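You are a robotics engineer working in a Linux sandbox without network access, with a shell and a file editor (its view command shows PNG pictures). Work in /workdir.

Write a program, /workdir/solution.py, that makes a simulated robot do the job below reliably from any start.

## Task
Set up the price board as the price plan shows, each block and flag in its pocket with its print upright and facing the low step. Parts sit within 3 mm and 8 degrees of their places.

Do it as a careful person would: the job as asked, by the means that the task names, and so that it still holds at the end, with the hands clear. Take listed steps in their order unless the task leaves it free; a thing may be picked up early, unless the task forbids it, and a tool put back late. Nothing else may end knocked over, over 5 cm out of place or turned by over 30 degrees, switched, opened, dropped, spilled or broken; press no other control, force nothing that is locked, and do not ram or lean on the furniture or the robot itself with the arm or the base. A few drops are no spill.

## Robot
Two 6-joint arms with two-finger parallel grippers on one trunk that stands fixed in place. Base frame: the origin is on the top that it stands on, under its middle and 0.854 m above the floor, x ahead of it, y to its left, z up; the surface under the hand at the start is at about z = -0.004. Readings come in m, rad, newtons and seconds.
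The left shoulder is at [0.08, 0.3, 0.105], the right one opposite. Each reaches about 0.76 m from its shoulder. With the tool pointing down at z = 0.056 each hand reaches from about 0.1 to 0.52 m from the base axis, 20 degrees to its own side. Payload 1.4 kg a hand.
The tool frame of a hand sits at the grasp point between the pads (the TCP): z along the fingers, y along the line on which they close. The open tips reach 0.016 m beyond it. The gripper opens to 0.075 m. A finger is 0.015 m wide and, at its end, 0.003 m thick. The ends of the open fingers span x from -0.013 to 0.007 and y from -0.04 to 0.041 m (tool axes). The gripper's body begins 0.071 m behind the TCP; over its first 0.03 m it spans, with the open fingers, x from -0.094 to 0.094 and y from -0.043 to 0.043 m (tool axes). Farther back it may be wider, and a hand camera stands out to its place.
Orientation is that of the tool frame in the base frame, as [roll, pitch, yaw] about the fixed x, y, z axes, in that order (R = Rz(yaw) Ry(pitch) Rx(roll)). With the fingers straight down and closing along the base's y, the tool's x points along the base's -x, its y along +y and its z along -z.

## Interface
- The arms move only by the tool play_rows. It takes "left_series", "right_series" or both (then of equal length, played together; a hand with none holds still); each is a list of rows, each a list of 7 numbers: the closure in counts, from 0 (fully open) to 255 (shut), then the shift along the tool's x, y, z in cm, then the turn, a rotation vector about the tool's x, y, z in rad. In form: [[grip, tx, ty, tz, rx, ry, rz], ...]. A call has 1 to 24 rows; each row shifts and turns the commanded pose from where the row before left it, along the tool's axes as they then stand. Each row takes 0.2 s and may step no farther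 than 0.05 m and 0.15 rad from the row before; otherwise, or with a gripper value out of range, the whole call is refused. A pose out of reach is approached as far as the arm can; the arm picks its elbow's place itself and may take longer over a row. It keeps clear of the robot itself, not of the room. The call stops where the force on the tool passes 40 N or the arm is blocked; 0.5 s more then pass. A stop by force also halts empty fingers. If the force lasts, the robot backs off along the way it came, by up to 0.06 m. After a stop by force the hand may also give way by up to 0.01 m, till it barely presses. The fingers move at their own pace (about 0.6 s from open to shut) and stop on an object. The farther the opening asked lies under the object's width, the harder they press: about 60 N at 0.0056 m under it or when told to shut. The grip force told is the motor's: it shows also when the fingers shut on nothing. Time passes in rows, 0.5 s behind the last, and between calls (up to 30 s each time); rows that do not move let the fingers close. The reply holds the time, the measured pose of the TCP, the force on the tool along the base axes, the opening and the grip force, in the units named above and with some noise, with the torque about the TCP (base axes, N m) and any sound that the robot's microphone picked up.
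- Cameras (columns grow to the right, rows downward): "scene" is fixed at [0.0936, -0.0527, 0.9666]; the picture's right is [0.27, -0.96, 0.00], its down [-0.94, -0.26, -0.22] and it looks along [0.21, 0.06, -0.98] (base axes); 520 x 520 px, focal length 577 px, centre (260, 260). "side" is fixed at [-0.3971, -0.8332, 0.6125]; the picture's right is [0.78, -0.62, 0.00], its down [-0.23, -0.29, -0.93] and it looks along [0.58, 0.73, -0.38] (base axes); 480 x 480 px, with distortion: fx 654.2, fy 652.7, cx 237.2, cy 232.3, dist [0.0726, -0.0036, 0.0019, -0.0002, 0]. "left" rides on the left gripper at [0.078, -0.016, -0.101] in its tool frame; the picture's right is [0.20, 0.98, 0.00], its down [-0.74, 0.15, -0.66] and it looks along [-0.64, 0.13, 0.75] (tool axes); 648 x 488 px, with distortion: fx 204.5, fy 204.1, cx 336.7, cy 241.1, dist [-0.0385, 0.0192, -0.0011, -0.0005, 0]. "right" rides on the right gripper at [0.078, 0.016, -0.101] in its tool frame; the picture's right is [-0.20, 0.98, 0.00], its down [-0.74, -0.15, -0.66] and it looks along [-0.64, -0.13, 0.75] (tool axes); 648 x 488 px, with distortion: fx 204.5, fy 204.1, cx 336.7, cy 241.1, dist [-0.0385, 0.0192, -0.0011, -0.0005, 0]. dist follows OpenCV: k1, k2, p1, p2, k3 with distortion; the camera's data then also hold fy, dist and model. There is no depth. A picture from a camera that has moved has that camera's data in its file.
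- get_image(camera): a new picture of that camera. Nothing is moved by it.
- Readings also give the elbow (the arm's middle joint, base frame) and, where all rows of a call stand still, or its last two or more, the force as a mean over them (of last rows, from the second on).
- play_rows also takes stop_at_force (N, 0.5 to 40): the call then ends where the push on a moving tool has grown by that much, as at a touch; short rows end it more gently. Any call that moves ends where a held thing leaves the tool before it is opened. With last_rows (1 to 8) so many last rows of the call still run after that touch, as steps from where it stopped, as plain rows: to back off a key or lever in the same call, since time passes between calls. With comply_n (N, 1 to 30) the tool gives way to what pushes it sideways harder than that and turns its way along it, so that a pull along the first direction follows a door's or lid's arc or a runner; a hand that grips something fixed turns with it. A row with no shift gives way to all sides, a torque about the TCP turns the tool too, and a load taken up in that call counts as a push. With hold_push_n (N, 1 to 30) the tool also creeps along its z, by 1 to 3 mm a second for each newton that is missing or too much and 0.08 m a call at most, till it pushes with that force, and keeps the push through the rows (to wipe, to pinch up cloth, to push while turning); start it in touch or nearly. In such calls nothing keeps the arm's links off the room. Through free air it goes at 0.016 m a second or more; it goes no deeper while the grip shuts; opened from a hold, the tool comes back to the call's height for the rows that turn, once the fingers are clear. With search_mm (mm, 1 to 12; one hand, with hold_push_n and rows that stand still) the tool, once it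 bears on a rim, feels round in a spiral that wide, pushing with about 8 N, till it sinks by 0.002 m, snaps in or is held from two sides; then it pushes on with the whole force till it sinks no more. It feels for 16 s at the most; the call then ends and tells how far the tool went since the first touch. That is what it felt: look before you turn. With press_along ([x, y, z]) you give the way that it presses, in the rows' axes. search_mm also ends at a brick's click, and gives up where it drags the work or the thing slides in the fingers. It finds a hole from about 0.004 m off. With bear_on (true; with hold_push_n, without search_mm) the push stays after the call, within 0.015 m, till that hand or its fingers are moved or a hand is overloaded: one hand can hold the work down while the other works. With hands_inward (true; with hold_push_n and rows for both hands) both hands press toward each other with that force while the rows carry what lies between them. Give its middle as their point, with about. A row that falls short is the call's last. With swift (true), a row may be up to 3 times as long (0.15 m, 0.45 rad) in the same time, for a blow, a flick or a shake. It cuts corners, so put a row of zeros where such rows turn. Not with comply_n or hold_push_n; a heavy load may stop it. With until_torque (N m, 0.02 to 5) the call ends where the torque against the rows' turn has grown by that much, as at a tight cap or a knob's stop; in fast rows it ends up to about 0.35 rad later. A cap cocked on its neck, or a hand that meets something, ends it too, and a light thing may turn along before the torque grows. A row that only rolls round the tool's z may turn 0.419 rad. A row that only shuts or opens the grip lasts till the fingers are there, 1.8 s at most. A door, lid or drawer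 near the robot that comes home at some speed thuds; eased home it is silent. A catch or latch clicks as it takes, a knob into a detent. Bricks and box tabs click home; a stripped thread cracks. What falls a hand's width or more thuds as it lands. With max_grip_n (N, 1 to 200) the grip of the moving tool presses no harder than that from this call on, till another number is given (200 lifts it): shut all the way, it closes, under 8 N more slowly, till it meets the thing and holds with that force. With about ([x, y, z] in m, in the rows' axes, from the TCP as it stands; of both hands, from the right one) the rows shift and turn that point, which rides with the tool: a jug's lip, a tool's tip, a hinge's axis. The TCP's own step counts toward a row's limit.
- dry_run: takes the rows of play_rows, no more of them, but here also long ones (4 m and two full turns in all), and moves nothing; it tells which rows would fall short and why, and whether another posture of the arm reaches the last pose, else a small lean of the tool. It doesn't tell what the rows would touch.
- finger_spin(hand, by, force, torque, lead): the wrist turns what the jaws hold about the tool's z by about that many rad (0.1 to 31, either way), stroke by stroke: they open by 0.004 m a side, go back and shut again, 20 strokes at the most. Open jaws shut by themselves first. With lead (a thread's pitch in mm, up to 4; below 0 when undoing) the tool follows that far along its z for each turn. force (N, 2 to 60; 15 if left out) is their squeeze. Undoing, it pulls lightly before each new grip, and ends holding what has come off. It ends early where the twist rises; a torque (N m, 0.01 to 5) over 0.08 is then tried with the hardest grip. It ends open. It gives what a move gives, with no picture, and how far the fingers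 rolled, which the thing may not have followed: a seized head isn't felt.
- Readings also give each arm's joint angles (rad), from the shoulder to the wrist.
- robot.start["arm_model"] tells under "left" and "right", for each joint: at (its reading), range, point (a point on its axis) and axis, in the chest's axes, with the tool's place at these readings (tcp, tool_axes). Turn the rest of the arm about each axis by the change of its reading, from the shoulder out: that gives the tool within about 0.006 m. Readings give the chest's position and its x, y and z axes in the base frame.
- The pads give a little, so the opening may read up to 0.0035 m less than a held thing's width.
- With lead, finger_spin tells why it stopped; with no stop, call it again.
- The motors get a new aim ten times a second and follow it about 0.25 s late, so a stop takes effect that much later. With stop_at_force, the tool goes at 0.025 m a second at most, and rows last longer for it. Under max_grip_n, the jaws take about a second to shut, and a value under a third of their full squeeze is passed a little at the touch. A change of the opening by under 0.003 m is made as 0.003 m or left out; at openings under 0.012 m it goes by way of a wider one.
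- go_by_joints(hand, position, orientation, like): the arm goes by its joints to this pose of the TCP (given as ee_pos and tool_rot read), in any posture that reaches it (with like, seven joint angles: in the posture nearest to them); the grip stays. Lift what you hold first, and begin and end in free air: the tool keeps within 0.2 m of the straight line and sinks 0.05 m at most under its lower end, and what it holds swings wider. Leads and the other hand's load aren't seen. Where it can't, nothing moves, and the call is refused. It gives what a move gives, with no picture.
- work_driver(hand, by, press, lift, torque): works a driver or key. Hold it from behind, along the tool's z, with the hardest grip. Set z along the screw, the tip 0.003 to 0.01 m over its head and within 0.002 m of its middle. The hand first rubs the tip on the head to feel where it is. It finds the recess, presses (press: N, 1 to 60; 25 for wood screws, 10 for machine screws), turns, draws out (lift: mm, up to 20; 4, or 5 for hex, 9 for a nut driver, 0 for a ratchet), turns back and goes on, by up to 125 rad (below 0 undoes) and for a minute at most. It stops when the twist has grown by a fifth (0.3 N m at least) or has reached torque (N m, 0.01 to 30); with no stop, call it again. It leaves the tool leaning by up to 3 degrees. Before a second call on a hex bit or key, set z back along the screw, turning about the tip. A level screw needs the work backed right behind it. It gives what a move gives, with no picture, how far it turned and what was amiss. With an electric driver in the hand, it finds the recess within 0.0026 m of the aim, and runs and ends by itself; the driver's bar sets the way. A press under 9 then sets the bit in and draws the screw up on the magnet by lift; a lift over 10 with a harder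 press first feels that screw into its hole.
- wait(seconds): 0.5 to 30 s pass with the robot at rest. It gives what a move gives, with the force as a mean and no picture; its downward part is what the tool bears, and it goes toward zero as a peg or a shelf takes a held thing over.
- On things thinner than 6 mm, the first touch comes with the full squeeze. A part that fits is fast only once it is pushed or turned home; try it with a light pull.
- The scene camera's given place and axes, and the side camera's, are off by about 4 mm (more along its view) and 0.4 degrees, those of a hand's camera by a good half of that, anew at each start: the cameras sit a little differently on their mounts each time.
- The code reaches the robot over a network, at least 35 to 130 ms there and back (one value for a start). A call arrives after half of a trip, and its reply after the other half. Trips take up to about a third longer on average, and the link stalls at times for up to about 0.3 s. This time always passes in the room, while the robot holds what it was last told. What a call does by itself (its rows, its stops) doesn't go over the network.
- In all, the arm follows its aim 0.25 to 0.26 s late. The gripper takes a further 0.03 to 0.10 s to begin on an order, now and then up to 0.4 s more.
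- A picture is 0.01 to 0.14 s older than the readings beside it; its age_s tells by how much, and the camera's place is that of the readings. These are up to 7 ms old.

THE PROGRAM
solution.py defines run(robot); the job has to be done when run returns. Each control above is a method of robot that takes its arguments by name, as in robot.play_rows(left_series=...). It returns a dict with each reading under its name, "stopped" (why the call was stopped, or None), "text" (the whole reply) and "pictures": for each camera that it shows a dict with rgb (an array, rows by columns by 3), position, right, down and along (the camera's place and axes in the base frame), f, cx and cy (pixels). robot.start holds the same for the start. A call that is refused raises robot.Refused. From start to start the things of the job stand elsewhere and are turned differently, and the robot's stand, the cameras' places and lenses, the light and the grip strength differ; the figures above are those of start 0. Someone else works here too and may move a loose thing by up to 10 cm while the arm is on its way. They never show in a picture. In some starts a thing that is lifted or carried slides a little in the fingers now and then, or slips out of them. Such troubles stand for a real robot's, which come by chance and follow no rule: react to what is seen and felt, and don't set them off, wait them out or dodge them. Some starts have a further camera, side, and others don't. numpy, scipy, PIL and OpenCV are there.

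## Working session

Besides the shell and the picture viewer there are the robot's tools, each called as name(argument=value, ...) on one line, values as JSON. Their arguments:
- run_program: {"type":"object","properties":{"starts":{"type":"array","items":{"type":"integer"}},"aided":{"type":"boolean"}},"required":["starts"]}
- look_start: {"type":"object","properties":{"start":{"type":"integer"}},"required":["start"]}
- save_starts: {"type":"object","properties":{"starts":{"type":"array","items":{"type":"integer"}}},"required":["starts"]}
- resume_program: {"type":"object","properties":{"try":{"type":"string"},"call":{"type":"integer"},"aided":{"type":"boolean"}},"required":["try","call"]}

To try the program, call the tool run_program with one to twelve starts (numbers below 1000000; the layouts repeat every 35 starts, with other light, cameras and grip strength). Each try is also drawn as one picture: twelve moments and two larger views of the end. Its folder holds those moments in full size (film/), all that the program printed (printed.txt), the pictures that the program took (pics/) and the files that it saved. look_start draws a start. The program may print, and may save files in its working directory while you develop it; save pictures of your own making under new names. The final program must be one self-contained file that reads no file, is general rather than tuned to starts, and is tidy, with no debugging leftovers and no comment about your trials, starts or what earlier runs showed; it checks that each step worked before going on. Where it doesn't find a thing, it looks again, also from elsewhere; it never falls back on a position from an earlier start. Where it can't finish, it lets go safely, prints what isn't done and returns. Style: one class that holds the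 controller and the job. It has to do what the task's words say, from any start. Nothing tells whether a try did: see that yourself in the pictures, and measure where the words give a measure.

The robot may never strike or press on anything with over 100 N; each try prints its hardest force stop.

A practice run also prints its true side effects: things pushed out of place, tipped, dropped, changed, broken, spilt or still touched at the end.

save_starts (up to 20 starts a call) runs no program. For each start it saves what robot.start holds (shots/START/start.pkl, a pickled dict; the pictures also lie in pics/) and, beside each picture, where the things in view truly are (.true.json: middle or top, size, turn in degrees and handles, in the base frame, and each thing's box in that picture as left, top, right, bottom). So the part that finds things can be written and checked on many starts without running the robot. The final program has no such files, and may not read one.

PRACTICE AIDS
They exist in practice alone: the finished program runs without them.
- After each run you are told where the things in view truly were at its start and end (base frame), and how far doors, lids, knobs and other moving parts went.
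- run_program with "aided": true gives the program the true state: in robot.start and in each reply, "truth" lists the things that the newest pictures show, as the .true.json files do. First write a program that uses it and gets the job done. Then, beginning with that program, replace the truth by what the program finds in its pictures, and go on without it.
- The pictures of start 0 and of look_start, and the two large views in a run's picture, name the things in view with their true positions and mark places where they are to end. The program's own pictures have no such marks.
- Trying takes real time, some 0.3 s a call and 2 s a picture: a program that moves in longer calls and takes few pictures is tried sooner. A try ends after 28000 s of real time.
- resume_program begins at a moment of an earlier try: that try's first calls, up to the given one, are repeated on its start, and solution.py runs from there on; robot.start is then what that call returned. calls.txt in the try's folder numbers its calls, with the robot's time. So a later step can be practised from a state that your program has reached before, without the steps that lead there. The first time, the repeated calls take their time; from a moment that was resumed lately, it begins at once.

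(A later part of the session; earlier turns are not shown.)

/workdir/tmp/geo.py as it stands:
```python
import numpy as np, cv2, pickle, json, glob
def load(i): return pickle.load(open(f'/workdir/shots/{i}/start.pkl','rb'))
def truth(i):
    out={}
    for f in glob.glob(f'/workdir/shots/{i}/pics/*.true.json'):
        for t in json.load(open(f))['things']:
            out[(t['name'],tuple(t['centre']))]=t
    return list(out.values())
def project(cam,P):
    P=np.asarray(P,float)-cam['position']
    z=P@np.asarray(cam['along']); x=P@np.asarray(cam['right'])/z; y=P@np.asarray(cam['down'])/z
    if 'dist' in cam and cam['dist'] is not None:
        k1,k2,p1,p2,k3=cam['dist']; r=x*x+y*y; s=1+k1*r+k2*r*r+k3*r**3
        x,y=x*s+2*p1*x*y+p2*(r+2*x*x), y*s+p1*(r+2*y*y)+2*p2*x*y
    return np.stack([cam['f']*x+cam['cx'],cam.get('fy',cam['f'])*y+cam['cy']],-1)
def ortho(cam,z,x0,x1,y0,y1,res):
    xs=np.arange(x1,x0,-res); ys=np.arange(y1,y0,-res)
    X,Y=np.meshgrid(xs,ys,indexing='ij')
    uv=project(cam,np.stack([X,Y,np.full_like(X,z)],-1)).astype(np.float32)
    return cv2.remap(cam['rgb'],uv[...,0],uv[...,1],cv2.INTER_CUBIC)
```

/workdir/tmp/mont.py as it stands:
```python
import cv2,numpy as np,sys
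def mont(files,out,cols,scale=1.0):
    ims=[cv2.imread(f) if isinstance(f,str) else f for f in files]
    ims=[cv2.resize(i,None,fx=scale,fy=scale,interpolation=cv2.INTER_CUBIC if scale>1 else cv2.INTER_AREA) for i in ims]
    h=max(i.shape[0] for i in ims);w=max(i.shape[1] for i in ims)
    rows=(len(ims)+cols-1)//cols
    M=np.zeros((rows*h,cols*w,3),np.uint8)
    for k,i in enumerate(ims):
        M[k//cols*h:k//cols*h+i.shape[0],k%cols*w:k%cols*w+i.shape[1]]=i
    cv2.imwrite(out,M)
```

View /workdir/tmp/m0.png

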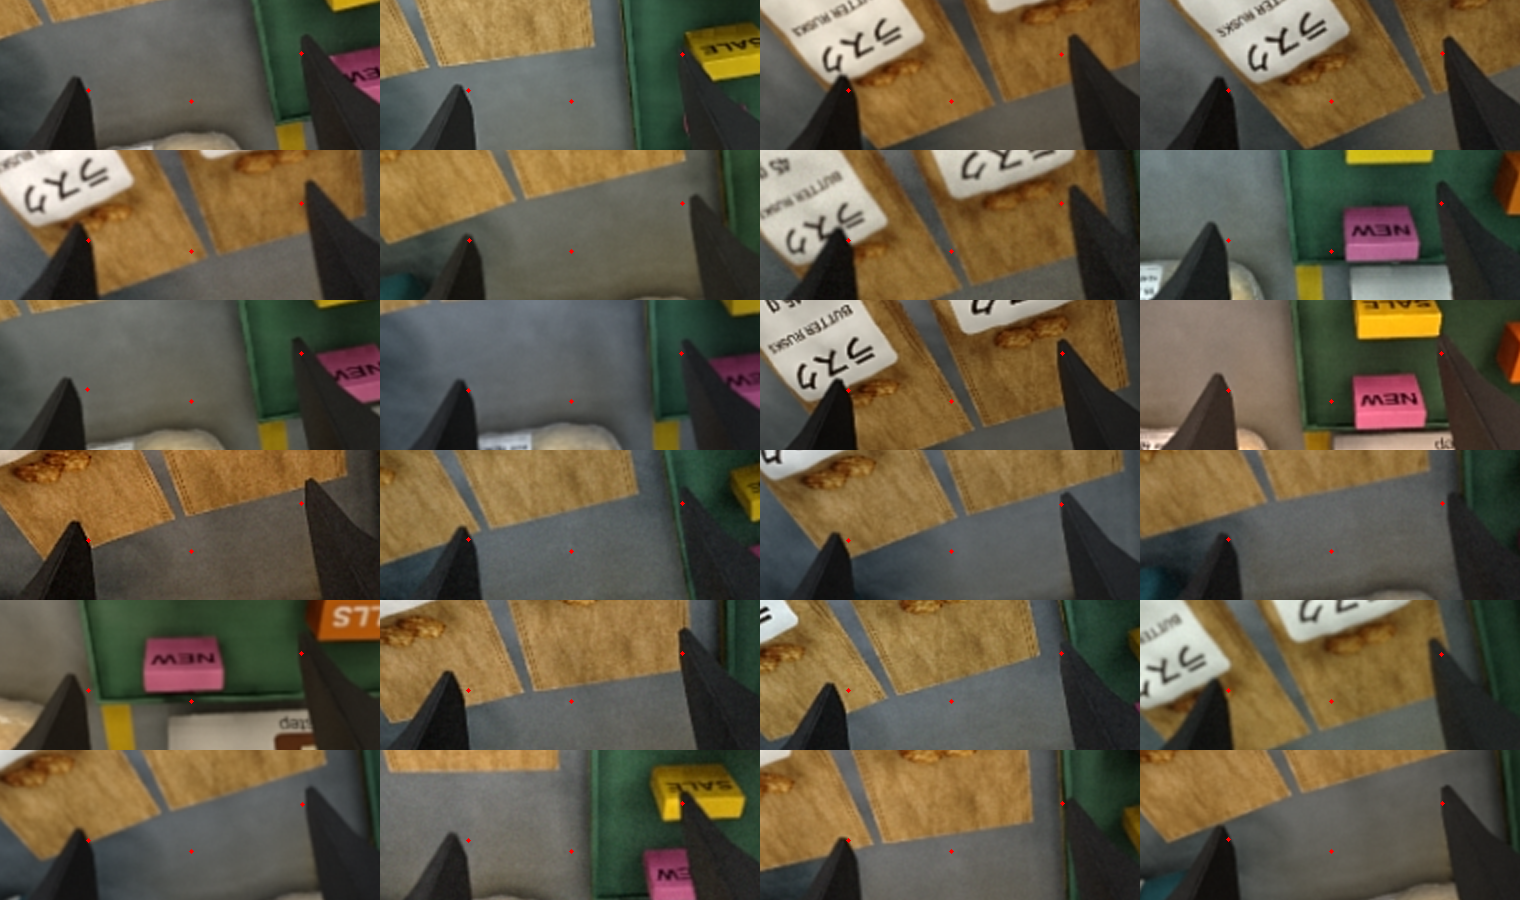

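```bash
cd /workdir; cat > tmp/xbase.py <<'E'
import numpy as np, pickle, time
from scipy.spatial.transform import Rotation as Rot
def pose(r,h):
    return np.array(r[h+'_ee_pos']), Rot.from_euler('xyz',r[h+'_tool_rot']).as_matrix()
def down(yaw,tilt=0):
    return (Rot.from_euler('z',yaw,degrees=True)*Rot.from_euler('y',180-tilt,degrees=True)).as_matrix()
class Kin:
    def __init__(s,start,h):
        m=start['arm_model'][h]; P=np.array(m['point'])+start['chest position']; A=np.array(m['axis'])
        R=np.array(m['tool_axes']).T; tcp=np.array(m['tcp'])+start['chest position']
        W=P[6]+A[6]*((P[5]-P[6])@A[6])
        s.base=P[0]; s.r0=np.linalg.norm((P[1]-P[0])[:2]); s.z0=P[1][2]
        s.L=[np.linalg.norm(P[3]-P[1]),np.linalg.norm(P[4]-P[3]),np.linalg.norm(W-P[4])]
        s.w=R.T@(W-tcp); s.off=np.zeros(6)
        idx=[0,1,3,4,5,6]
        s.range=np.array(m['range'])[idx]
        s.sign=np.array([A[0][2],1,1,1,A[5][0],A[6][2]]).round()
        s.off=np.array(m['at'])[idx]-s.ik(tcp,R)
    def ik(s,p,R):
        W=p+R@s.w; d=W-s.base; az=np.arctan2(d[1],d[0]); e=np.array([np.cos(az),np.sin(az),0]); n=np.array([-e[1],e[0],0])
        z=R[:,2]; l=z-n*(z@n); l/=np.linalg.norm(l); a5=np.cross(l,n)
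        J=W-s.L[2]*l; r=(J-s.base)@e-s.r0; hz=J[2]-s.z0; D=np.hypot(r,hz)
        c=(D*D-s.L[0]**2-s.L[1]**2)/(2*s.L[0]*s.L[1])
        if abs(c)>1: return np.full(6,np.nan)
        b=np.arccos(c); e1=np.arctan2(hz,r)+np.arctan2(s.L[1]*np.sin(b),s.L[0]+s.L[1]*c); e2=e1-b; e3=np.arctan2(l[2],l@e)
        q=np.array([az,-e1,-b,e2-e3,np.arcsin(z@n),np.arctan2(-R[:,1]@a5,-R[:,0]@a5)])
        q[2]=b
        return q*s.sign+s.off
    def margin(s,p,R):
        q=s.ik(p,R)
        return -1 if np.isnan(q[0]) else min((q-s.range[:,0]).min(),(s.range[:,1]-q).min())
class X:
    def __init__(s,robot):
        s.robot=robot; s.r=robot.start; s.cmd={h:pose(s.r,h) for h in('left','right')}; s.g={'left':0,'right':0}; s.log=[dict(kind='start',r=robot.start)]
        s.kin={h:Kin(robot.start,h) for h in s.g}
    def move(s,h,p=None,R=None,g=None,step=0.03,tag='',**kw):
        p0,R0=s.cmd[h]
        p=p0 if p is None else np.array(p,float); R=R0 if R is None else R
        if g is not None: s.g[h]=g
        rv=Rot.from_matrix(R0.T@R).as_rotvec()
        n=int(max(1,np.ceil(np.linalg.norm(p-p0)/step),np.ceil(np.linalg.norm(rv)/0.12)))
        rows=[];Rk=R0
        for k in range(n):
            rows.append([s.g[h],*(100*Rk.T@(p-p0)/n),*(rv/n)]); Rk=Rk@Rot.from_rotvec(rv/n).as_matrix()
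            if s.kin[h].margin(p0+(p-p0)*(k+1)/n,Rk)<0.01: print('unreachable',h,p); return False
        s.r=s.robot.play_rows(**{h+'_series':[[float(a) for a in r] for r in rows]},**kw)
        s.cmd[h]=(p,R)
        pm,Rm=pose(s.r,h)
        print(tag,h,s.r['time_s'],'err',np.round(1000*(pm-p),1),np.round(np.degrees(Rot.from_matrix(Rm@R.T).as_rotvec()),1),'F',s.r[h+'_wrist_force'],'w',s.r[h+'_gripper_width'],s.r[h+'_grip_force'],s.r['stopped'],[(k,v) for k,v in s.r.items() if 'reach' in k or 'sound' in k])
        s.log.append(dict(kind='move',h=h,cmd=(p,R),tag=tag,r={k:v for k,v in s.r.items() if k!='pictures'}))
        return True
    def look(s,c,tag=''):
        r=s.robot.get_image(camera=c)
        s.log.append(dict(kind='look',h=c,tag=tag,r=r,cmd=dict(s.cmd),last={k:v for k,v in s.r.items() if k!='pictures'}))
        return r
E
python3 -c "
import sys;sys.path.insert(0,'tmp')
from xbase import *
from geo import load
np.set_printoptions(precision=3,suppress=True,linewidth=200)
st=load(0);L=pickle.load(open('runs/004_start0/log.pkl','rb'))
K={h:Kin(st,h) for h in ('left','right')}
print(K['left'].L,K['left'].w,K['left'].off)
for e in [e for e in L if e['kind']=='move'][-8:]:
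    print(e['h'],K[e['h']].ik(*pose(e['r'],e['h'])),e['r'][e['h']+'_joint angles'])
k=K['right']
for tilt in (-20,0,10,20,30):
  print('tilt',tilt,[(z,[(lambda a:(round(a.min(),2).item(),round(a.max(),2).item()) if len(a) else None)(np.array([r for r in np.arange(0,0.7,0.005) if k.margin(np.array([0.06+r,-0.3,z]),down(0,tilt))>0.02]))][0]) for z in (0.03,0.06,0.09,0.12,0.15)])
"
cat tmp/xbase.py > solution.py; cat >> solution.py <<'E'
def run(robot):
    x=X(robot); T=robot.start['truth']
    g=lambda n:np.array([t for t in T if n in t['name']][0]['centre'])
    o=g('bagels'); d=g('rolls')-o; a=np.arctan2(d[1],d[0]); yaw=np.degrees(a)+90
    u=np.array([np.cos(a),np.sin(a),0]); v=np.array([-u[1],u[0],0]); o=o+0.2*u-0.164*v; o[2]-=0.013
    B=lambda U,V,Z:o+(U*u+V*v+np.array([0,0,Z]))/1000
    for h,s in(('left',1),('right',-1)):
        x.move(h,x.cmd[h][0]*[1,1,0]+[-0.005,0,0.155])
        x.move(h,[0.25,0.32*s,0.15],down(0,10))
    x.look('scene')
    for h,s in(('right',-1),('left',1)):
        x.move(h,[0.2,0.2*s,0.12],down(-45*s,10))
        x.move(h,[0.12,0.12*s,0.10],down(-75*s,5))
        for gg in (0,120,255):
            x.move(h,g=gg); x.look(h,'cal')
        x.move(h,[0.2,0.12*s,0.12],down(-75*s,5),g=120)
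        if h=='right':
            P=[(0,0,120,0),(18,32,85,0),(82,32,85,0),(50,-16,75,0),(82,-64,70,0),(18,-64,70,10),(-67,-64,70,10),(-67,32,85,10),(-50,72,90,0),(50,72,90,0),(90,132,85,0),(90,192,85,0),(-10,164,75,10),(-105,164,75,20),(-160,20,90,15),(-160,-40,70,10),(-160,-40,35,0),(-160,-40,100,0),(0,0,110,0)]
        else:
            P=[(-200,0,120,0),(-160,-40,70,10),(-160,-40,35,0),(-160,-40,75,0),(-265,-64,70,0),(-321,-64,70,0),(-321,54,70,-10),(-265,54,70,0),(-265,114,70,0),(-321,172,70,-10),(-200,164,70,10),(-200,100,100,15),(-67,32,95,20),(-200,0,110,0)]
        for U,V,Z,t in P:
            if x.move(h,B(U,V,Z),down(yaw-90*s,t)): x.look(h)
        x.move(h,[0.25,0.32*s,0.15],down(0,10))
    pickle.dump(x.log,open('log.pkl','wb'))
E
```

```text
[np.float64(0.26403251693683494), np.float64(0.2522443458236477), np.float64(0.07399481619504325)] [-0.044  0.    -0.166] [ 0.     1.571  0.24  -0.24   1.571  0.   ]
right [ 0.508  0.743  1.004  1.391  1.576 -1.079] [0.508, 0.744, 0.0, 1.004, 1.393, 1.576, -1.079]
right [ 0.292  0.56   1.272  1.311  1.58  -1.294] [0.291, 0.559, 0.0, 1.274, 1.311, 1.58, -1.293]
right [ 0.075  0.073  1.594  1.475  1.573 -0.718] [0.075, 0.072, 0.0, 1.595, 1.475, 1.574, -0.717]
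left [0.138 0.225 1.388 1.535 1.563 0.139] [0.138, 0.223, 0.0, 1.389, 1.534, 1.562, 0.14]
left [ 0.766  0.084  1.708  1.348  1.578 -0.783] [0.766, 0.084, 0.0, 1.709, 1.349, 1.576, -0.782]
left [ 0.767  0.106  1.939  1.091  1.577 -0.782] [0.766, 0.106, 0.0, 1.939, 1.091, 1.576, -0.782]
left [ 0.549  0.448  1.496  1.189  1.576 -1.005] [0.55, 0.447, 0.0, 1.497, 1.189, 1.578, -1.005]
left [ 0.358  0.554  1.299  1.278  1.578 -1.198] [0.36, 0.555, 0.0, 1.297, 1.279, 1.58, -1.196]
tilt -20 [(0.03, (0.0, 0.34)), (0.06, (0.0, 0.3)), (0.09, (0.03, 0.26)), (0.12, None), (0.15, None)]
tilt 0 [(0.03, (0.0, 0.46)), (0.06, (0.01, 0.44)), (0.09, (0.03, 0.42)), (0.12, (0.06, 0.38)), (0.15, (0.12, 0.34))]
tilt 10 [(0.03, (0.0, 0.5)), (0.06, (0.02, 0.49)), (0.09, (0.04, 0.48)), (0.12, (0.06, 0.46)), (0.15, (0.08, 0.42))]
tilt 20 [(0.03, (0.02, 0.55)), (0.06, (0.02, 0.54)), (0.09, (0.04, 0.52)), (0.12, (0.05, 0.5)), (0.15, (0.07, 0.48))]
tilt 30 [(0.03, (0.05, 0.59)), (0.06, (0.04, 0.58)), (0.09, (0.04, 0.57)), (0.12, (0.05, 0.56)), (0.15, (0.06, 0.54))]
```

run_program(starts=[3,11,27,19], aided=true)

```text
start 3: the program ran to its end; ended at 63 s after 77 calls; force stops 0; side effects: none; picture: runs/005_start3/film.png
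truly, at the start (base frame, m): strudel name block middle [0.449, 0.111, 0.019], turned -76.0 degrees; number block middle [0.246, 0.225, 0.019], turned -76.0 degrees; number block middle [0.304, 0.24, 0.019], turned -76.0 degrees; number block middle [0.404, 0.323, 0.019], turned -76.0 degrees; rolls name block middle [0.472, 0.019, 0.019], turned -76.0 degrees; number block middle [0.175, 0.265, 0.019], turned -76.0 degrees; number block middle [0.233, 0.28, 0.019], turned -76.0 degrees; number block middle [0.347, 0.308, 0.019], turned -76.0 degrees; bagels name block middle [0.426, 0.203, 0.019], turned -76.0 degrees; number block middle [0.361, 0.254, 0.019], turned -76.0 degrees; number block middle [0.189, 0.211, 0.019], turned -76.0 degrees; number block middle [0.29, 0.294, 0.019], turned -76.0 degrees; sale flag middle [0.466, -0.086, 0.025], turned -76.0 degrees; new flag middle [0.524, -0.071, 0.025], turned -76.0 degrees; rusk pouch middle [0.432, -0.336, 0.007], turned -73.0 degrees; rusk pouch middle [0.405, -0.225, 0.006], turned -78.0 degrees
truly, at the end (base frame, m): strudel name block middle [0.449, 0.111, 0.019], turned -76.0 degrees; number block middle [0.246, 0.225, 0.019], turned -76.0 degrees; number block middle [0.304, 0.24, 0.019], turned -76.0 degrees; number block middle [0.404, 0.323, 0.019], turned -76.0 degrees; rolls name block middle [0.472, 0.019, 0.019], turned -76.0 degrees; number block middle [0.175, 0.265, 0.019], turned -76.0 degrees; number block middle [0.233, 0.28, 0.019], turned -76.0 degrees; number block middle [0.347, 0.308, 0.019], turned -76.0 degrees; bagels name block middle [0.426, 0.203, 0.019], turned -76.0 degrees; number block middle [0.361, 0.254, 0.019], turned -76.0 degrees; number block middle [0.189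, 0.211, 0.019], turned -76.0 degrees; number block middle [0.29, 0.294, 0.019], turned -76.0 degrees; sale flag middle [0.466, -0.086, 0.025], turned -76.0 degrees; new flag middle [0.524, -0.071, 0.025], turned -76.0 degrees; shop scale tare button middle [0.276, 0.439, 0.06], slid to -0.0 (shut 0.0, open 0.002); rusk pouch middle [0.432, -0.336, 0.007], turned -73.0 degrees
truly, parts that move: shop scale tare button slides from 0 (shut) to 2 (open) mm: -0 at the start, -0 to -0 on the way, -0 at the end; sample drawer slides from 0 (shut) to 360 (open) mm: 0 at the start, 0 to 0 on the way, 0 at the end
nreachable right [ 0.52349932 -0.07155033  0.091     ]
unreachable right [0.47208177 0.01867292 0.081     ]
unreachable right [0.44904088 0.11083646 0.081     ]
 right 25.5 err [ 2.4 -1.6  0.4] [-0.1 -0.1 -0. ] F [2.1, 3.9, 0.6] w 0.0402 0.1 None []
 right 26.7 err [-0.7 -0.3 -0.7] [0.1 0.3 0.1] F [2.9, 6.6, 1.8] w 0.0402 0.0 None []
 right 27.9 err [-0.1 -0.8  4.7] [ 0.5  0.2 -0.1] F [-2.1, -8.1, -2.1] w 0.0402 0.1 None []
unreachable right [0.23779235 0.11471703 0.106     ]
 right 29.9 err [ 1.2 -0.6 -1.6] [ 0.3  0.2 -0.2] F [2.0, 3.9, 1.1] w 0.0402 0.1 None []
 right 33.8 err [ 0.4 -0.5 -2.5] [-0.1  0.   0.1] F [-0.9, 1.2, -0.1] w 0.0402 0.0 None []
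 left 35.9 err [-0.5  1.5  0.4] [-0.1  0.   0.3] F [-2.0, 1.1, -1.7] w 0.0749 0.0 None []
 left 37.4 err [0.2 1.6 0.7] [0.1 0.4 0.2] F [0.0, 3.2, -1.8] w 0.0749 0.0 None []
 left 38.2 err [0.2 1.7 0.6] [0.1 0.4 0.2] F [1.1, 0.4, -1.4] w 0.0749 0.1 None []
 left 39.2 err [0.3 1.  0.7] [-0.1  0.2  0.2] F [0.9, 0.3, 0.0] w 0.0402 0.0 None []
 left 40.3 err [0.2 1.3 0.7] [0.  0.  0.1] F [-0.2, 0.7, 0.8] w 0.0 44.6 None []
 left 41.5 err [ 0.  -0.6  1.6] [ 0.2 -0.2  0.2] F [-0.9, 1.3, -2.5] w 0.0402 0.1 None []
 left 42.7 err [-0.7 -0.2 -0.1] [-0.2  0.2  0.1] F [-4.1, 2.4, -2.3] w 0.0402 0.0 None []
 left 43.9 err [ 0.9 -0.7  0.2] [0.4 0.1 0.1] F [1.8, -0.8, 1.4] w 0.0402 0.1 None []
 left 45.2 err [-1.2  1.3  0.7] [-0.   0.2 -0.1] F [-0.1, 2.3, -1.1] w 0.0402 0.0 None []
 left 46.2 err [ 0.6  0.3 -1.2] [0.3 0.3 0. ] F [-1.5, 0.6, -1.0] w 0.0402 0.0 None []
 left 47.7 err [ 1.4 -0.9  0.4] [ 0.  -0.1 -0. ] F [0.4, -2.4, 1.0] w 0.0402 0.1 None []
 left 48.7 err [ 1.5 -1.1  0.3] [ 0.2 -0.2  0.1] F [0.7, -1.5, 1.0] w 0.0402 0.1 None []
 left 50.2 err [-1.9 -0.3 -0.7] [-0.3  0.  -0. ] F [-1.9, -0.2, -1.4] w 0.0402 0.2 None []
 left 51.2 err [-0.9  1.4  0.2] [ 0.2  0.1 -0. ] F [-0.4, 0.4, -0.8] w 0.0402 0.0 None []
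 left 52.5 err [0.3 0.4 1.1] [ 0.2 -0.2 -0. ] F [-4.7, 1.1, -0.8] w 0.0402 0.0 None []
 left 53.7 err [-0.5 -1.5  0.7] [-0.1  0.1  0.1] F [-4.4, 1.3, -1.3] w 0.0402 0.0 None []
 left 55.4 err [-0.1  2.2  2.1] [ 0.2 -0.3 -0.1] F [-2.7, 0.6, -0.4] w 0.0402 0.1 None []
 left 56.6 err [ 2.6  2.6 -0. ] [ 0.3  0.1 -0.2] F [2.7, -1.6, 0.4] w 0.0402 0.1 None []
 left 58.3 err [-0.9  1.6  0.6] [0.3 0.2 0. ] F [-2.2, 2.2, -0.6] w 0.0402 0.1 None []
 left 59.9 err [-0.3 -0.8 -0.9] [-0.  0. -0.] F [2.4, -1.8, 1.2] w 0.0402 0.0 None []
 left 63.0 err [ 0.2  0.5 -1.1] [0.2 0.2 0.1] F [0.8, -0.4, 0.6] w 0.0402 0.0 None []

start 11: the program ran to its end; ended at 64 s after 85 calls; force stops 0; side effects: none; picture: runs/005_start11/film.png
truly, at the start (base frame, m): strudel name block middle [0.479, -0.076, 0.021], turned -99.0 degrees; number block middle [0.335, 0.107, 0.021], turned -99.0 degrees; number block middle [0.394, 0.098, 0.021], turned -99.0 degrees; number block middle [0.519, 0.136, 0.021], turned -99.0 degrees; rolls name block middle [0.465, -0.17, 0.021], turned -99.0 degrees; number block middle [0.285, 0.171, 0.021], turned -99.0 degrees; number block middle [0.344, 0.162, 0.021], turned -99.0 degrees; number block middle [0.46, 0.145, 0.021], turned -99.0 degrees; bagels name block middle [0.493, 0.018, 0.021], turned -99.0 degrees; number block middle [0.452, 0.089, 0.021], turned -99.0 degrees; number block middle [0.277, 0.116, 0.021], turned -99.0 degrees; number block middle [0.402, 0.154, 0.021], turned -99.0 degrees; sale flag middle [0.418, -0.264, 0.027], turned -99.0 degrees; new flag middle [0.478, -0.273, 0.027], turned -99.0 degrees; shop scale tare button middle [0.445, 0.293, 0.062], slid to -0.0 (shut 0.0, open 0.002);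 rusk pouch middle [0.308, -0.37, 0.008], turned -101.0 degrees
truly, at the end (base frame, m): strudel name block middle [0.479, -0.076, 0.021], turned -99.0 degrees; number block middle [0.335, 0.107, 0.021], turned -99.0 degrees; number block middle [0.394, 0.098, 0.021], turned -99.0 degrees; number block middle [0.519, 0.136, 0.021], turned -99.0 degrees; rolls name block middle [0.465, -0.17, 0.021], turned -99.0 degrees; number block middle [0.285, 0.171, 0.021], turned -99.0 degrees; number block middle [0.344, 0.162, 0.021], turned -99.0 degrees; number block middle [0.46, 0.145, 0.021], turned -99.0 degrees; bagels name block middle [0.493, 0.018, 0.021], turned -99.0 degrees; number block middle [0.452, 0.089, 0.021], turned -99.0 degrees; number block middle [0.277, 0.116, 0.021], turned -99.0 degrees; number block middle [0.402, 0.154, 0.021], turned -99.0 degrees; sale flag middle [0.418, -0.264, 0.027], turned -99.0 degrees; new flag middle [0.478, -0.273, 0.027], turned -99.0 degrees; rusk pouch middle [0.308, -0.37, 0.008], turned -101.0 degrees; shop scale tare button middle [0.445, 0.293, 0.062], slid to -0.0 (shut 0.0, open 0.002)
truly, parts that move: shop scale tare button slides from 0 (shut) to 2 (open) mm: -0 at the start, -0 to -0 on the way, -0 at the end
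.   1. ] [ 0.1  0.  -0. ] F [-5.3, -1.4, -1.1] w 0.04 0.0 None []
 right 26.9 err [ 1.1 -0.4 -1.3] [-0.2  0.1  0.2] F [6.1, 1.8, 0.8] w 0.04 0.1 None []
 right 28.2 err [0.2 0.5 0.9] [-0.2  0.1  0.1] F [-4.4, -2.8, -1.7] w 0.04 0.0 None []
 right 30.0 err [-0.8  0.2 -1.5] [0.2 0.1 0.3] F [2.5, 2.7, -0.7] w 0.04 0.0 None []
 right 31.2 err [-0.1  0.1 -2.5] [0.  0.3 0.2] F [0.5, 0.7, 0.7] w 0.04 0.1 None []
 right 32.2 err [-0.3 -1.3  0.6] [ 0.2  0.1 -0.1] F [-0.4, -1.2, 1.2] w 0.04 0.1 None []
 right 33.4 err [ 0.4 -1.3  0.9] [ 0.1  0.1 -0.2] F [-0.3, -0.2, -0.7] w 0.04 0.0 None []
 right 35.2 err [-0.1  1.3  0.9] [ 0.   0.1 -0.3] F [1.8, 2.2, 0.0] w 0.04 0.0 None []
 right 38.2 err [ 0.8 -0.9  1.3] [-0.1 -0.1 -0.1] F [2.9, -0.3, 1.4] w 0.04 0.1 None []
 left 40.2 err [-1.  -0.4  1.7] [-0.2  0.1 -0. ] F [-0.5, 0.4, -1.2] w 0.075 0.0 None []
 left 41.7 err [-2.   2.   0.2] [-0.1  0.2 -0.1] F [-0.6, 2.9, -1.8] w 0.075 0.1 None []
 left 42.5 err [-1.5  1.7  0.1] [-0.1  0.2 -0.1] F [-0.1, 0.5, -0.7] w 0.075 0.1 None []
 left 43.5 err [-1.3  1.8  0.2] [-0.1  0.2 -0.1] F [-0.2, 0.9, -0.5] w 0.04 0.0 None []
 left 44.5 err [-1.6  1.7 -0.2] [0.  0.2 0. ] F [0.2, 1.1, -1.0] w 0.0 42.8 None []
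 left 45.7 err [ 1.2  1.  -0.3] [-0.  -0.2  0.2] F [-1.3, 1.0, -0.9] w 0.04 0.0 None []
 left 47.4 err [-0.7 -0.6  0.6] [-0.4 -0.1  0. ] F [-5.0, 4.2, -3.1] w 0.04 0.1 None []
 left 48.6 err [ 1.5 -0.3 -0.9] [-0.   0.1 -0.1] F [1.7, -2.2, 1.8] w 0.04 0.0 None []
 left 49.6 err [-0.   0.1  1.8] [-0.4  0.2 -0.3] F [-2.2, 4.9, -0.7] w 0.04 0.0 None []
 left 50.6 err [ 0.3  0.5 -2.2] [ 0.2  0.6 -0.3] F [-2.5, 3.0, -1.1] w 0.04 0.1 None []
 left 52.0 err [-0.1  0.  -0.2] [-0.1  0.3 -0.1] F [2.9, -4.8, 0.4] w 0.04 0.0 None []
 left 53.0 err [0.3 0.3 1.2] [ 0.   0.2 -0.1] F [2.0, -2.8, 2.2] w 0.04 0.0 None []
 left 54.4 err [-0.5  0.6 -1.9] [-0.4  0.   0.2] F [-4.7, 3.0, -0.7] w 0.04 0.1 None []
 left 55.4 err [ 0.2  3.  -1.3] [0.1 0.1 0.1] F [-4.7, 3.5, -1.6] w 0.04 0.0 None []
 left 56.4 err [1.5 0.6 0.6] [ 0.1 -0.1  0.2] F [-5.2, 3.5, -2.0] w 0.04 0.1 None []
unreachable left [0.51873739 0.13650142 0.078     ]
unreachable left [0.493 0.018 0.078]
 left 57.6 err [ 2.6  1.9 -1.1] [ 0.3  0.3 -0.1] F [4.1, -2.4, 1.2] w 0.04 0.0 None []
 left 59.2 err [1.7 0.4 2.1] [-0.3 -0.  -0.1] F [3.3, -3.2, 1.0] w 0.04 0.0 None []
 left 60.8 err [-0.5 -2.  -1.4] [-0.3  0.2  0.1] F [0.4, 0.3, 0.9] w 0.04 0.1 None []
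 left 64.4 err [1.8 0.7 1.5] [ 0.3 -0.1 -0. ] F [0.9, -0.6, 0.0] w 0.04 0.0 None []

start 27: the program ran to its end; ended at 67 s after 81 calls; force stops 0; side effects: none; picture: runs/005_start27/film.png
truly, at the start (base frame, m): strudel name block middle [0.453, -0.129, 0.019], turned -102.0 degrees; number block middle [0.321, 0.063, 0.019], turned -102.0 degrees; number block middle [0.379, 0.051, 0.019], turned -102.0 degrees; number block middle [0.506, 0.081, 0.019], turned -102.0 degrees; rolls name block middle [0.433, -0.222, 0.019], turned -102.0 degrees; number block middle [0.275, 0.13, 0.019], turned -102.0 degrees; number block middle [0.333, 0.118, 0.019], turned -102.0 degrees; number block middle [0.448, 0.093, 0.019], turned -102.0 degrees; bagels name block middle [0.473, -0.036, 0.019], turned -102.0 degrees; number block middle [0.436, 0.038, 0.019], turned -102.0 degrees; number block middle [0.263, 0.076, 0.019], turned -102.0 degrees; number block middle [0.39, 0.106, 0.019], turned -102.0 degrees; sale flag middle [0.38, -0.313, 0.025], turned -102.0 degrees; new flag middle [0.439, -0.325, 0.025], turned -102.0 degrees; shop scale tare button middle [0.442, 0.242, 0.06], slid to -0.0 (shut 0.0, open 0.002); price board middle [0.27, -0.197, 0.027], turned -102.0 degrees
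truly, at the end (base frame, m): strudel name block middle [0.453, -0.129, 0.019], turned -102.0 degrees; number block middle [0.321, 0.063, 0.019], turned -102.0 degrees; number block middle [0.379, 0.051, 0.019], turned -102.0 degrees; number block middle [0.506, 0.081, 0.019], turned -102.0 degrees; rolls name block middle [0.433, -0.222, 0.019], turned -102.0 degrees; number block middle [0.275, 0.13, 0.019], turned -102.0 degrees; number block middle [0.333, 0.118, 0.019], turned -102.0 degrees; number block middle [0.448, 0.093, 0.019], turned -102.0 degrees; bagels name block middle [0.473, -0.036, 0.019], turned -102.0 degrees; number block middle [0.436, 0.038, 0.019], turned -102.0 degrees; number block middle [0.263, 0.076, 0.019], turned -102.0 degrees; number block middle [0.39, 0.106, 0.019], turned -102.0 degrees; sale flag middle [0.38, -0.313, 0.025], turned -102.0 degrees; new flag middle [0.439, -0.325, 0.025], turned -102.0 degrees; rusk pouch middle [0.264, -0.411, 0.006], turned -104.0 degrees; price board middle [0.27, -0.197, 0.027], turned -102.0 degrees
truly, parts that move: shop scale tare button slides from 0 (shut) to 2 (open) mm: -0 at the start, -0 to -0 on the way, -0 at the end
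 -0.5, -1.4] w 0.04 0.0 None []
 right 27.2 err [-0.8  0.1  0.6] [-0.4 -0.4  0. ] F [-3.9, 0.2, -0.6] w 0.04 0.1 None []
 right 28.6 err [-0.3  1.1 -0.4] [-0.1  0.1  0.1] F [1.5, 0.0, 0.4] w 0.04 0.1 None []
 right 30.1 err [-0.7  0.2  0.3] [-0.2 -0.2  0.1] F [-5.3, -1.7, -2.0] w 0.04 0.0 None []
 right 32.0 err [-1.   1.1 -1.9] [-0.2  0.2  0.4] F [-0.5, -0.4, 0.0] w 0.04 0.0 None []
 right 33.3 err [-0.7 -0.2 -1.5] [-0.3  0.3  0.2] F [1.3, 1.2, -0.5] w 0.04 0.0 None []
 right 34.4 err [-0.2  0.4  1.2] [ 0.1 -0.1  0.2] F [-3.2, -3.3, -0.4] w 0.04 0.0 None []
 right 35.6 err [ 0.4  1.3 -3.4] [-0.2  0.3  0.1] F [-0.2, -0.8, -0.7] w 0.04 0.0 None []
 right 37.5 err [ 0.9  2.5 -1. ] [-0.  -0.2  0. ] F [1.4, 3.2, 1.7] w 0.04 0.0 None []
 right 40.8 err [0.6 2.  0.2] [-0.1  0.3  0.3] F [2.3, -1.4, 0.9] w 0.04 0.0 None []
 left 42.9 err [-0.4 -0.8  0.3] [-0.2  0.1  0. ] F [1.1, -2.9, 1.9] w 0.075 0.0 None []
 left 44.7 err [-0.7  1.6  0.3] [-0.1  0.1 -0.1] F [0.9, 3.2, -1.2] w 0.075 0.1 None []
 left 45.5 err [-0.3  1.6  0. ] [-0.   0.1  0. ] F [0.0, 0.6, -0.2] w 0.075 0.2 None []
 left 46.6 err [-0.4  1.6  0.4] [0.  0.1 0. ] F [0.2, 1.2, -0.2] w 0.04 0.0 None []
 left 47.7 err [-0.5  1.6  0.4] [0.  0.1 0. ] F [0.7, 0.6, -0.6] w 0.0 44.6 None []
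 left 49.0 err [0.4 0.5 0.5] [ 0.  -0.1  0.1] F [-0.8, -0.2, 0.3] w 0.04 0.0 None []
 left 50.9 err [-0.7  0.4  1.4] [-0.1  0.3  0.2] F [-4.5, 4.5, -2.5] w 0.04 0.1 None []
 left 52.2 err [ 1.9 -1.  -2.5] [ 0.1 -0.1 -0.2] F [-0.3, 1.2, 0.5] w 0.04 0.1 None []
 left 53.3 err [1.2 0.4 0.1] [-0.2 -0.2 -0.5] F [-2.4, 3.9, -1.4] w 0.04 0.2 None []
 left 54.4 err [ 1.7  1.2 -3.3] [ 0.3  0.1 -0.5] F [-3.2, 4.0, -1.5] w 0.04 0.1 None []
 left 55.9 err [ 0.6 -1.6 -0.3] [ 0.2  0.  -0.2] F [0.5, -3.0, 0.3] w 0.04 0.1 None []
 left 56.9 err [ 0.1 -1.3  0.5] [ 0.2 -0.  -0.2] F [1.8, -1.8, 0.6] w 0.04 0.0 None []
 left 58.4 err [-2.4 -0.   0.7] [0.  0.2 0.2] F [-5.4, 3.2, -1.6] w 0.04 0.1 None []
 left 59.5 err [-1.4 -1.3  2. ] [ 0.2  0.2 -0.1] F [0.5, 0.6, 0.7] w 0.04 0.0 None []
unreachable left [0.43778364 0.03805949 0.076     ]
unreachable left [0.50626107 0.08061347 0.076     ]
unreachable left [ 0.473 -0.036  0.076]
unreachable left [ 0.41043051 -0.0225442   0.106     ]
 left 61.6 err [-0.4 -0.3  3.3] [-0.3 -0.5 -0.4] F [-2.3, 2.2, -0.4] w 0.04 0.0 None []
 left 63.3 err [ 0.1 -1.9 -0.9] [-0.3  0.  -0.2] F [2.2, -5.6, 1.9] w 0.04 0.0 None []
 left 67.0 err [-0.9 -1.3  0.9] [ 0.1 -0.2 -0. ] F [-1.1, -1.7, -2.5] w 0.04 0.1 None []

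start 19: the program ran to its end; ended at 65 s after 79 calls; force stops 0; side effects: none; picture: runs/005_start19/film.png
truly, at the start (base frame, m): strudel name block middle [0.482, 0.044, 0.022], turned -81.0 degrees; number block middle [0.29, 0.176, 0.022], turned -81.0 degrees; number block middle [0.348, 0.185, 0.022], turned -81.0 degrees; number block middle [0.456, 0.259, 0.022], turned -81.0 degrees; rolls name block middle [0.497, -0.05, 0.022], turned -81.0 degrees; number block middle [0.223, 0.222, 0.022], turned -81.0 degrees; number block middle [0.281, 0.231, 0.022], turned -81.0 degrees; number block middle [0.398, 0.249, 0.022], turned -81.0 degrees; bagels name block middle [0.467, 0.138, 0.022], turned -81.0 degrees; number block middle [0.407, 0.194, 0.022], turned -81.0 degrees; number block middle [0.232, 0.167, 0.022], turned -81.0 degrees; number block middle [0.34, 0.24, 0.022], turned -81.0 degrees; sale flag middle [0.481, -0.154, 0.028], turned -81.0 degrees; new flag middle [0.54, -0.144, 0.028], turned -81.0 degrees; rusk pouch middle [0.407, -0.287, 0.009], turned -83.0 degrees; shop scale tare button middle [0.339, 0.386, 0.062], slid to -0.0 (shut 0.0, open 0.002)
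truly, at the end (base frame, m): strudel name block middle [0.482, 0.044, 0.022], turned -81.0 degrees; number block middle [0.29, 0.176, 0.022], turned -81.0 degrees; number block middle [0.348, 0.185, 0.022], turned -81.0 degrees; number block middle [0.456, 0.259, 0.022], turned -81.0 degrees; rolls name block middle [0.497, -0.05, 0.022], turned -81.0 degrees; number block middle [0.223, 0.222, 0.022], turned -81.0 degrees; number block middle [0.281, 0.231, 0.022], turned -81.0 degrees; number block middle [0.398, 0.249, 0.022], turned -81.0 degrees; bagels name block middle [0.467, 0.138, 0.022], turned -81.0 degrees; number block middle [0.407, 0.194, 0.022], turned -81.0 degrees; number block middle [0.232, 0.167, 0.022], turned -81.0 degrees; number block middle [0.34, 0.24, 0.022], turned -81.0 degrees; sale flag middle [0.481, -0.154, 0.028], turned -81.0 degrees; new flag middle [0.54, -0.144, 0.028], turned -81.0 degrees; shop scale tare button middle [0.339, 0.386, 0.062], slid to -0.0 (shut 0.0, open 0.002); rusk pouch middle [0.407, -0.287, 0.009], turned -83.0 degrees
truly, parts that move: shop scale tare button slides from 0 (shut) to 2 (open) mm: -0 at the start, -0 to -0 on the way, -0 at the end
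ne []
unreachable right [ 0.54034859 -0.14396451  0.094     ]
unreachable right [ 0.49694034 -0.04962616  0.084     ]
unreachable right [0.48197017 0.04418692 0.084     ]
 right 27.2 err [ 1.8 -1.8  1.2] [-0.1 -0.5 -0.1] F [-1.5, -1.3, -0.5] w 0.04 0.0 None []
 right 28.7 err [ 0.3 -0.6 -2.6] [-0.1  0.2  0.2] F [-2.1, -3.2, -0.5] w 0.04 0.1 None []
 right 29.9 err [ 0.7 -0.5  1.2] [ 0.1 -0.   0. ] F [-2.3, -6.6, -2.6] w 0.04 0.0 None []
unreachable right [0.27185199 0.06635328 0.109     ]
 right 31.9 err [-1.   2.7 -1.6] [-0.1  0.1 -0.1] F [-1.1, 0.4, -1.7] w 0.04 0.1 None []
 right 35.6 err [ 0.6 -1.3  0.1] [-0.3 -0.1  0.1] F [0.1, 2.4, -1.2] w 0.04 0.0 None []
 left 37.8 err [ 0.2 -0.5  0.6] [-0.4 -0.2  0.1] F [-1.7, 1.6, -0.8] w 0.075 0.1 None []
 left 39.4 err [-0.3  1.2 -1.6] [-0.1  0.1  0.2] F [0.3, 2.3, -0.6] w 0.075 0.0 None []
 left 40.2 err [-0.3  1.4 -1.8] [-0.   0.1  0.2] F [0.5, 0.1, -0.2] w 0.075 0.1 None []
 left 41.4 err [-0.4  1.1 -1.9] [0.1 0.1 0.2] F [0.2, 0.5, -0.8] w 0.04 0.0 None []
 left 42.5 err [-0.3  0.7 -1.4] [0.1 0.1 0.2] F [0.9, -0.5, 0.3] w 0.0 43.4 None []
 left 43.8 err [-0.6  1.3  0.9] [ 0.  -0.1  0.3] F [-1.9, 1.8, -1.2] w 0.04 0.0 None []
 left 45.2 err [-1.6  0.3 -0.2] [-0.3  0.2  0.1] F [-2.4, 1.2, -1.2] w 0.04 0.2 None []
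 left 46.4 err [ 1.1  0.3 -0.6] [0.4 0.3 0.2] F [1.2, -2.5, 0.7] w 0.04 0.1 None []
 left 47.5 err [ 0.1  1.5 -0.2] [-0.4  0.1  0.1] F [0.9, -1.4, 0.7] w 0.04 0.0 None []
 left 48.6 err [-0.6  2.1 -2.8] [-0.2  0.4  0.1] F [-0.1, 0.1, -0.8] w 0.04 0.1 None []
 left 50.0 err [-0.1 -1.5 -1.6] [0.1 0.1 0.1] F [2.6, -3.0, 1.4] w 0.04 0.1 None []
 left 51.1 err [ 1.8 -2.9 -0.1] [-0.1 -0.2  0.2] F [1.0, -1.9, 0.2] w 0.04 0.2 None []
 left 52.5 err [ 0.2 -0.1  0.8] [-0.2  0.   0.2] F [-3.3, 1.4, -0.5] w 0.04 0.1 None []
 left 53.6 err [-1.1  2.4  0.8] [-0.   0.2 -0.1] F [-0.5, 1.5, -1.4] w 0.04 0.0 None []
 left 54.7 err [-0.4 -0.2  1.7] [-0.2 -0.2 -0.1] F [-2.9, 0.8, 0.8] w 0.04 0.0 None []
 left 55.9 err [-1.7  0.9 -0.3] [-0.2  0.   0. ] F [-5.1, 1.8, -1.3] w 0.04 0.0 None []
 left 57.6 err [-2.2  1.   1.2] [ 0.1 -0.2 -0. ] F [-4.1, 1.7, -0.3] w 0.04 0.0 None []
 left 58.8 err [-0.5  1.3 -1.3] [ 0.2  0.  -0.2] F [4.4, -1.6, 1.9] w 0.04 0.0 None []
 left 60.5 err [-1.7  0.6  3.1] [-0.1  0.  -0.3] F [-4.2, 4.4, -1.7] w 0.04 0.1 None []
 left 62.2 err [-0.6 -1.5  0.8] [-0.3  0.  -0.2] F [-2.7, 1.5, -2.1] w 0.04 0.1 None []
 left 65.2 err [ 2.  -0.6 -0.2] [ 0.1 -0.  -0.2] F [0.0, -0.2, -0.1] w 0.04 0.2 None []
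```

```bash
cd /workdir; ls runs; grep -c unreach runs/*/printed.txt; grep "reach" runs/00[5-8]*/printed.txt | cut -c1-150
```

```text
003_start27
004_start0
005_start11
005_start19
005_start27
005_start3
runs/004_start0/printed.txt:0
runs/005_start11/printed.txt:4
runs/005_start19/printed.txt:7
runs/005_start27/printed.txt:6
runs/005_start3/printed.txt:8
runs/005_start11/printed.txt:unreachable left [0.3918 0.2973 0.155 ]
runs/005_start11/printed.txt:unreachable right [ 0.3923 -0.2968  0.155 ]
runs/005_start11/printed.txt:unreachable left [0.51873739 0.13650142 0.078     ]
runs/005_start11/printed.txt:unreachable left [0.493 0.018 0.078]
runs/005_start19/printed.txt:unreachable left [0.3919 0.297  0.155 ]
runs/005_start19/printed.txt:unreachable right [ 0.3925 -0.2963  0.155 ]
runs/005_start19/printed.txt:unreachable right [ 0.39978655 -0.02462335  0.099     ]
runs/005_start19/printed.txt:unreachable right [ 0.54034859 -0.14396451  0.094     ]
runs/005_start19/printed.txt:unreachable right [ 0.49694034 -0.04962616  0.084     ]
runs/005_start19/printed.txt:unreachable right [0.48197017 0.04418692 0.084     ]
runs/005_start19/printed.txt:unreachable right [0.27185199 0.06635328 0.109     ]
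runs/005_start27/printed.txt:unreachable left [0.3898 0.2969 0.155 ]
runs/005_start27/printed.txt:unreachable right [ 0.3934 -0.2969  0.155 ]
runs/005_start27/printed.txt:unreachable left [0.43778364 0.03805949 0.076     ]
runs/005_start27/printed.txt:unreachable left [0.50626107 0.08061347 0.076     ]
runs/005_start27/printed.txt:unreachable left [ 0.473 -0.036  0.076]
runs/005_start27/printed.txt:unreachable left [ 0.41043051 -0.0225442   0.106     ]
runs/005_start3/printed.txt:unreachable left [0.3922 0.2971 0.155 ]
runs/005_start3/printed.txt:unreachable right [ 0.3923 -0.2971  0.155 ]
runs/005_start3/printed.txt:unreachable right [0.37312723 0.03516535 0.096     ]
runs/005_start3/printed.txt:unreachable right [ 0.46529077 -0.08610247  0.091     ]
runs/005_start3/printed.txt:unreachable right [ 0.52349932 -0.07155033  0.091     ]
runs/005_start3/printed.txt:unreachable right [0.47208177 0.01867292 0.081     ]
runs/005_start3/printed.txt:unreachable right [0.44904088 0.11083646 0.081     ]
runs/005_start3/printed.txt:unreachable right [0.23779235 0.11471703 0.106     ]
```

```bash
cd /workdir; cat >> tmp/geo.py <<'E'
def looks(run):
    L=pickle.load(open(f'/workdir/runs/{run}/log.pkl','rb'))
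    return [e for e in L if e['kind']=='look']
E
python3 -c "
import sys;sys.path.insert(0,'tmp')
from mont import *
from geo import *
E=[e for e in looks('005_start11') if e['tag']=='cal']
ims=[]
for e in E[:3]+E[4:5]:
    a=e['r']['pictures'][e['h']]['rgb'][180:440,150:540,::-1]
    ims.append((255*(a/255.)**0.6).astype('uint8'))
mont(ims,'tmp/m0.png',2,2)
"
cat > tmp/reach.py <<'E'
import sys;sys.path.insert(0,'tmp')
from xbase import *
from geo import *
for i in range(35):
    st=load(i);K={h:Kin(st,h) for h in ('left','right')};T=truth(i)
    g=lambda n:np.array([t for t in T if n in t['name']][0]['centre'])
    o=g('bagels'); d=g('rolls')-o; a=np.arctan2(d[1],d[0]); yaw=np.degrees(a)+90
    u=np.array([np.cos(a),np.sin(a),0]); v=np.array([-u[1],u[0],0]); o=o+0.2*u-0.164*v; o[2]-=0.013
    B=lambda U,V,Z:o+(U*u+V*v+np.array([0,0,Z]))/1000
    out=[]
    for n,P,hs in [('8',(-321,172,29),'l'),('bag',(-200,164,29),'lr'),('str',(-105,164,29),'lr'),('rol',(-10,164,29),'r'),('new',(90,192,41),'r'),('npock',(-67,32,59+20),'lr'),('fl',(-50,72,71+20),'r'),('d',(18,32,79),'r')]:
        s=n+':'
        for h in hs:
            hh={'l':'left','r':'right'}[h]
            ok=[t for t in range(-10,45,5) if K[hh].margin(B(*P),down(yaw+(90 if h=='r' else -90),t))>0.04]
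            s+=h+(str(ok[0]) if ok else '--')+' '
        out.append(s.ljust(9+5*len(hs)))
    print(str(i).rjust(2),*out)
E
python3 tmp/reach.py
```

```text
 0 8:l-10         bag:l-10 r20        str:l10 r0          rol:r-10       new:r-10       npock:l5 r-10       fl:r-10        d:r-10        
 1 8:l-10         bag:l5 r35          str:l20 r15         rol:r-5        new:r-10       npock:l10 r-5       fl:r0          d:r-10        
 2 8:l-10         bag:l-10 r--        str:l0 r40          rol:r20        new:r--        npock:l0 r0         fl:r10         d:r-10        
 3 8:l-10         bag:l-10 r--        str:l-5 r40         rol:r20        new:r40        npock:l-5 r5        fl:r10         d:r-10        
 4 8:l-10         bag:l-10 r--        str:l5 r35          rol:r20        new:r30        npock:l0 r0         fl:r10         d:r-10        
 5 8:l-10         bag:l-10 r35        str:l5 r15          rol:r-5        new:r-10       npock:l0 r-10       fl:r-5         d:r-10        
 6 8:l-10         bag:l-10 r--        str:l5 r35          rol:r20        new:r--        npock:l0 r0         fl:r10         d:r-10        
 7 8:l-5          bag:l15 r20         str:l35 r0          rol:r-10       new:r-10       npock:l15 r-10      fl:r-10        d:r-10        
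 8 8:l-10         bag:l-10 r20        str:l10 r0          rol:r-10       new:r-10       npock:l5 r-10       fl:r-10        d:r-10        
 9 8:l-10         bag:l-10 r25        str:l10 r5          rol:r-10       new:r-10       npock:l5 r-10       fl:r-5         d:r-10        
10 8:l-10         bag:l-10 r--        str:l0 r30          rol:r15        new:r35        npock:l0 r0         fl:r5          d:r-10        
11 8:l0           bag:l20 r25         str:l35 r5          rol:r-10       new:r-10       npock:l15 r-10      fl:r-10        d:r-10        
12 8:l-10         bag:l-10 r40        str:l0 r20          rol:r0         new:r-5        npock:l0 r-5        fl:r0          d:r-10        
13 8:l-10         bag:l-5 r35         str:l10 r15         rol:r-5        new:r-10       npock:l5 r-10       fl:r-5         d:r-10        
14 8:l-10         bag:l-10 r40        str:l-5 r20         rol:r5         new:r0         npock:l-5 r-5       fl:r0          d:r-10        
15 8:l-10         bag:l-10 r40        str:l10 r20         rol:r0         new:r-5        npock:l5 r-5        fl:r0          d:r-10        
16 8:l0           bag:l20 r10         str:l40 r-5         rol:r-10       new:r-10       npock:l15 r-10      fl:r-10        d:r-10        
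17 8:l-10         bag:l-10 r--        str:l10 r25         rol:r5         new:r5         npock:l5 r0         fl:r5          d:r-10        
18 8:l-10         bag:l-10 r40        str:l10 r20         rol:r5         new:r0         npock:l5 r-5        fl:r0          d:r-10        
19 8:l-10         bag:l-10 r--        str:l10 r30         rol:r15        new:r--        npock:l5 r0         fl:r5          d:r-10        
20 8:l-10         bag:l-10 r35        str:l0 r15          rol:r0         new:r-5        npock:l0 r-5        fl:r0          d:r-10        
21 8:l-10         bag:l10 r30         str:l30 r10         rol:r-10       new:r-10       npock:l10 r-10      fl:r-5         d:r-10        
22 8:l-10         bag:l-5 r40         str:l15 r25         rol:r5         new:r0         npock:l5 r-5        fl:r0          d:r-10        
23 8:l-10         bag:l-10 r35        str:l0 r15          rol:r-5        new:r-10       npock:l0 r-5        fl:r0          d:r-10        
24 8:l15          bag:l25 r15         str:l-- r0          rol:r-10       new:r-10       npock:l20 r-10      fl:r-10        d:r-10        
25 8:l-10         bag:l-10 r--        str:l-5 r25         rol:r10        new:r15        npock:l-5 r-5       fl:r5          d:r-10        
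26 8:l-5          bag:l15 r20         str:l35 r5          rol:r-10       new:r-10       npock:l15 r-10      fl:r-10        d:r-10        
27 8:l10          bag:l25 r10         str:l-- r-10        rol:r-10       new:r-10       npock:l20 r-10      fl:r-10        d:r-10        
28 8:l-10         bag:l-10 r40        str:l10 r20         rol:r5         new:r0         npock:l5 r-5        fl:r0          d:r-10        
29 8:l-10         bag:l-10 r30        str:l5 r10          rol:r-5        new:r-10       npock:l0 r-10       fl:r-5         d:r-10        
30 8:l5           bag:l20 r10         str:l40 r-5         rol:r-10       new:r-10       npock:l15 r-10      fl:r-10        d:r-10        
31 8:l-10         bag:l-10 r--        str:l-5 r35         rol:r15        new:r--        npock:l-5 r-5       fl:r5          d:r-10        
32 8:l-10         bag:l10 r20         str:l30 r0          rol:r-10       new:r-10       npock:l15 r-10      fl:r-10        d:r-10        
33 8:l10          bag:l25 r10         str:l40 r-10        rol:r-10       new:r-10       npock:l20 r-10      fl:r-10        d:r-10        
34 8:l-10         bag:l-10 r40        str:l10 r20         rol:r0         new:r0         npock:l5 r-5        fl:r0          d:r-10        
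```

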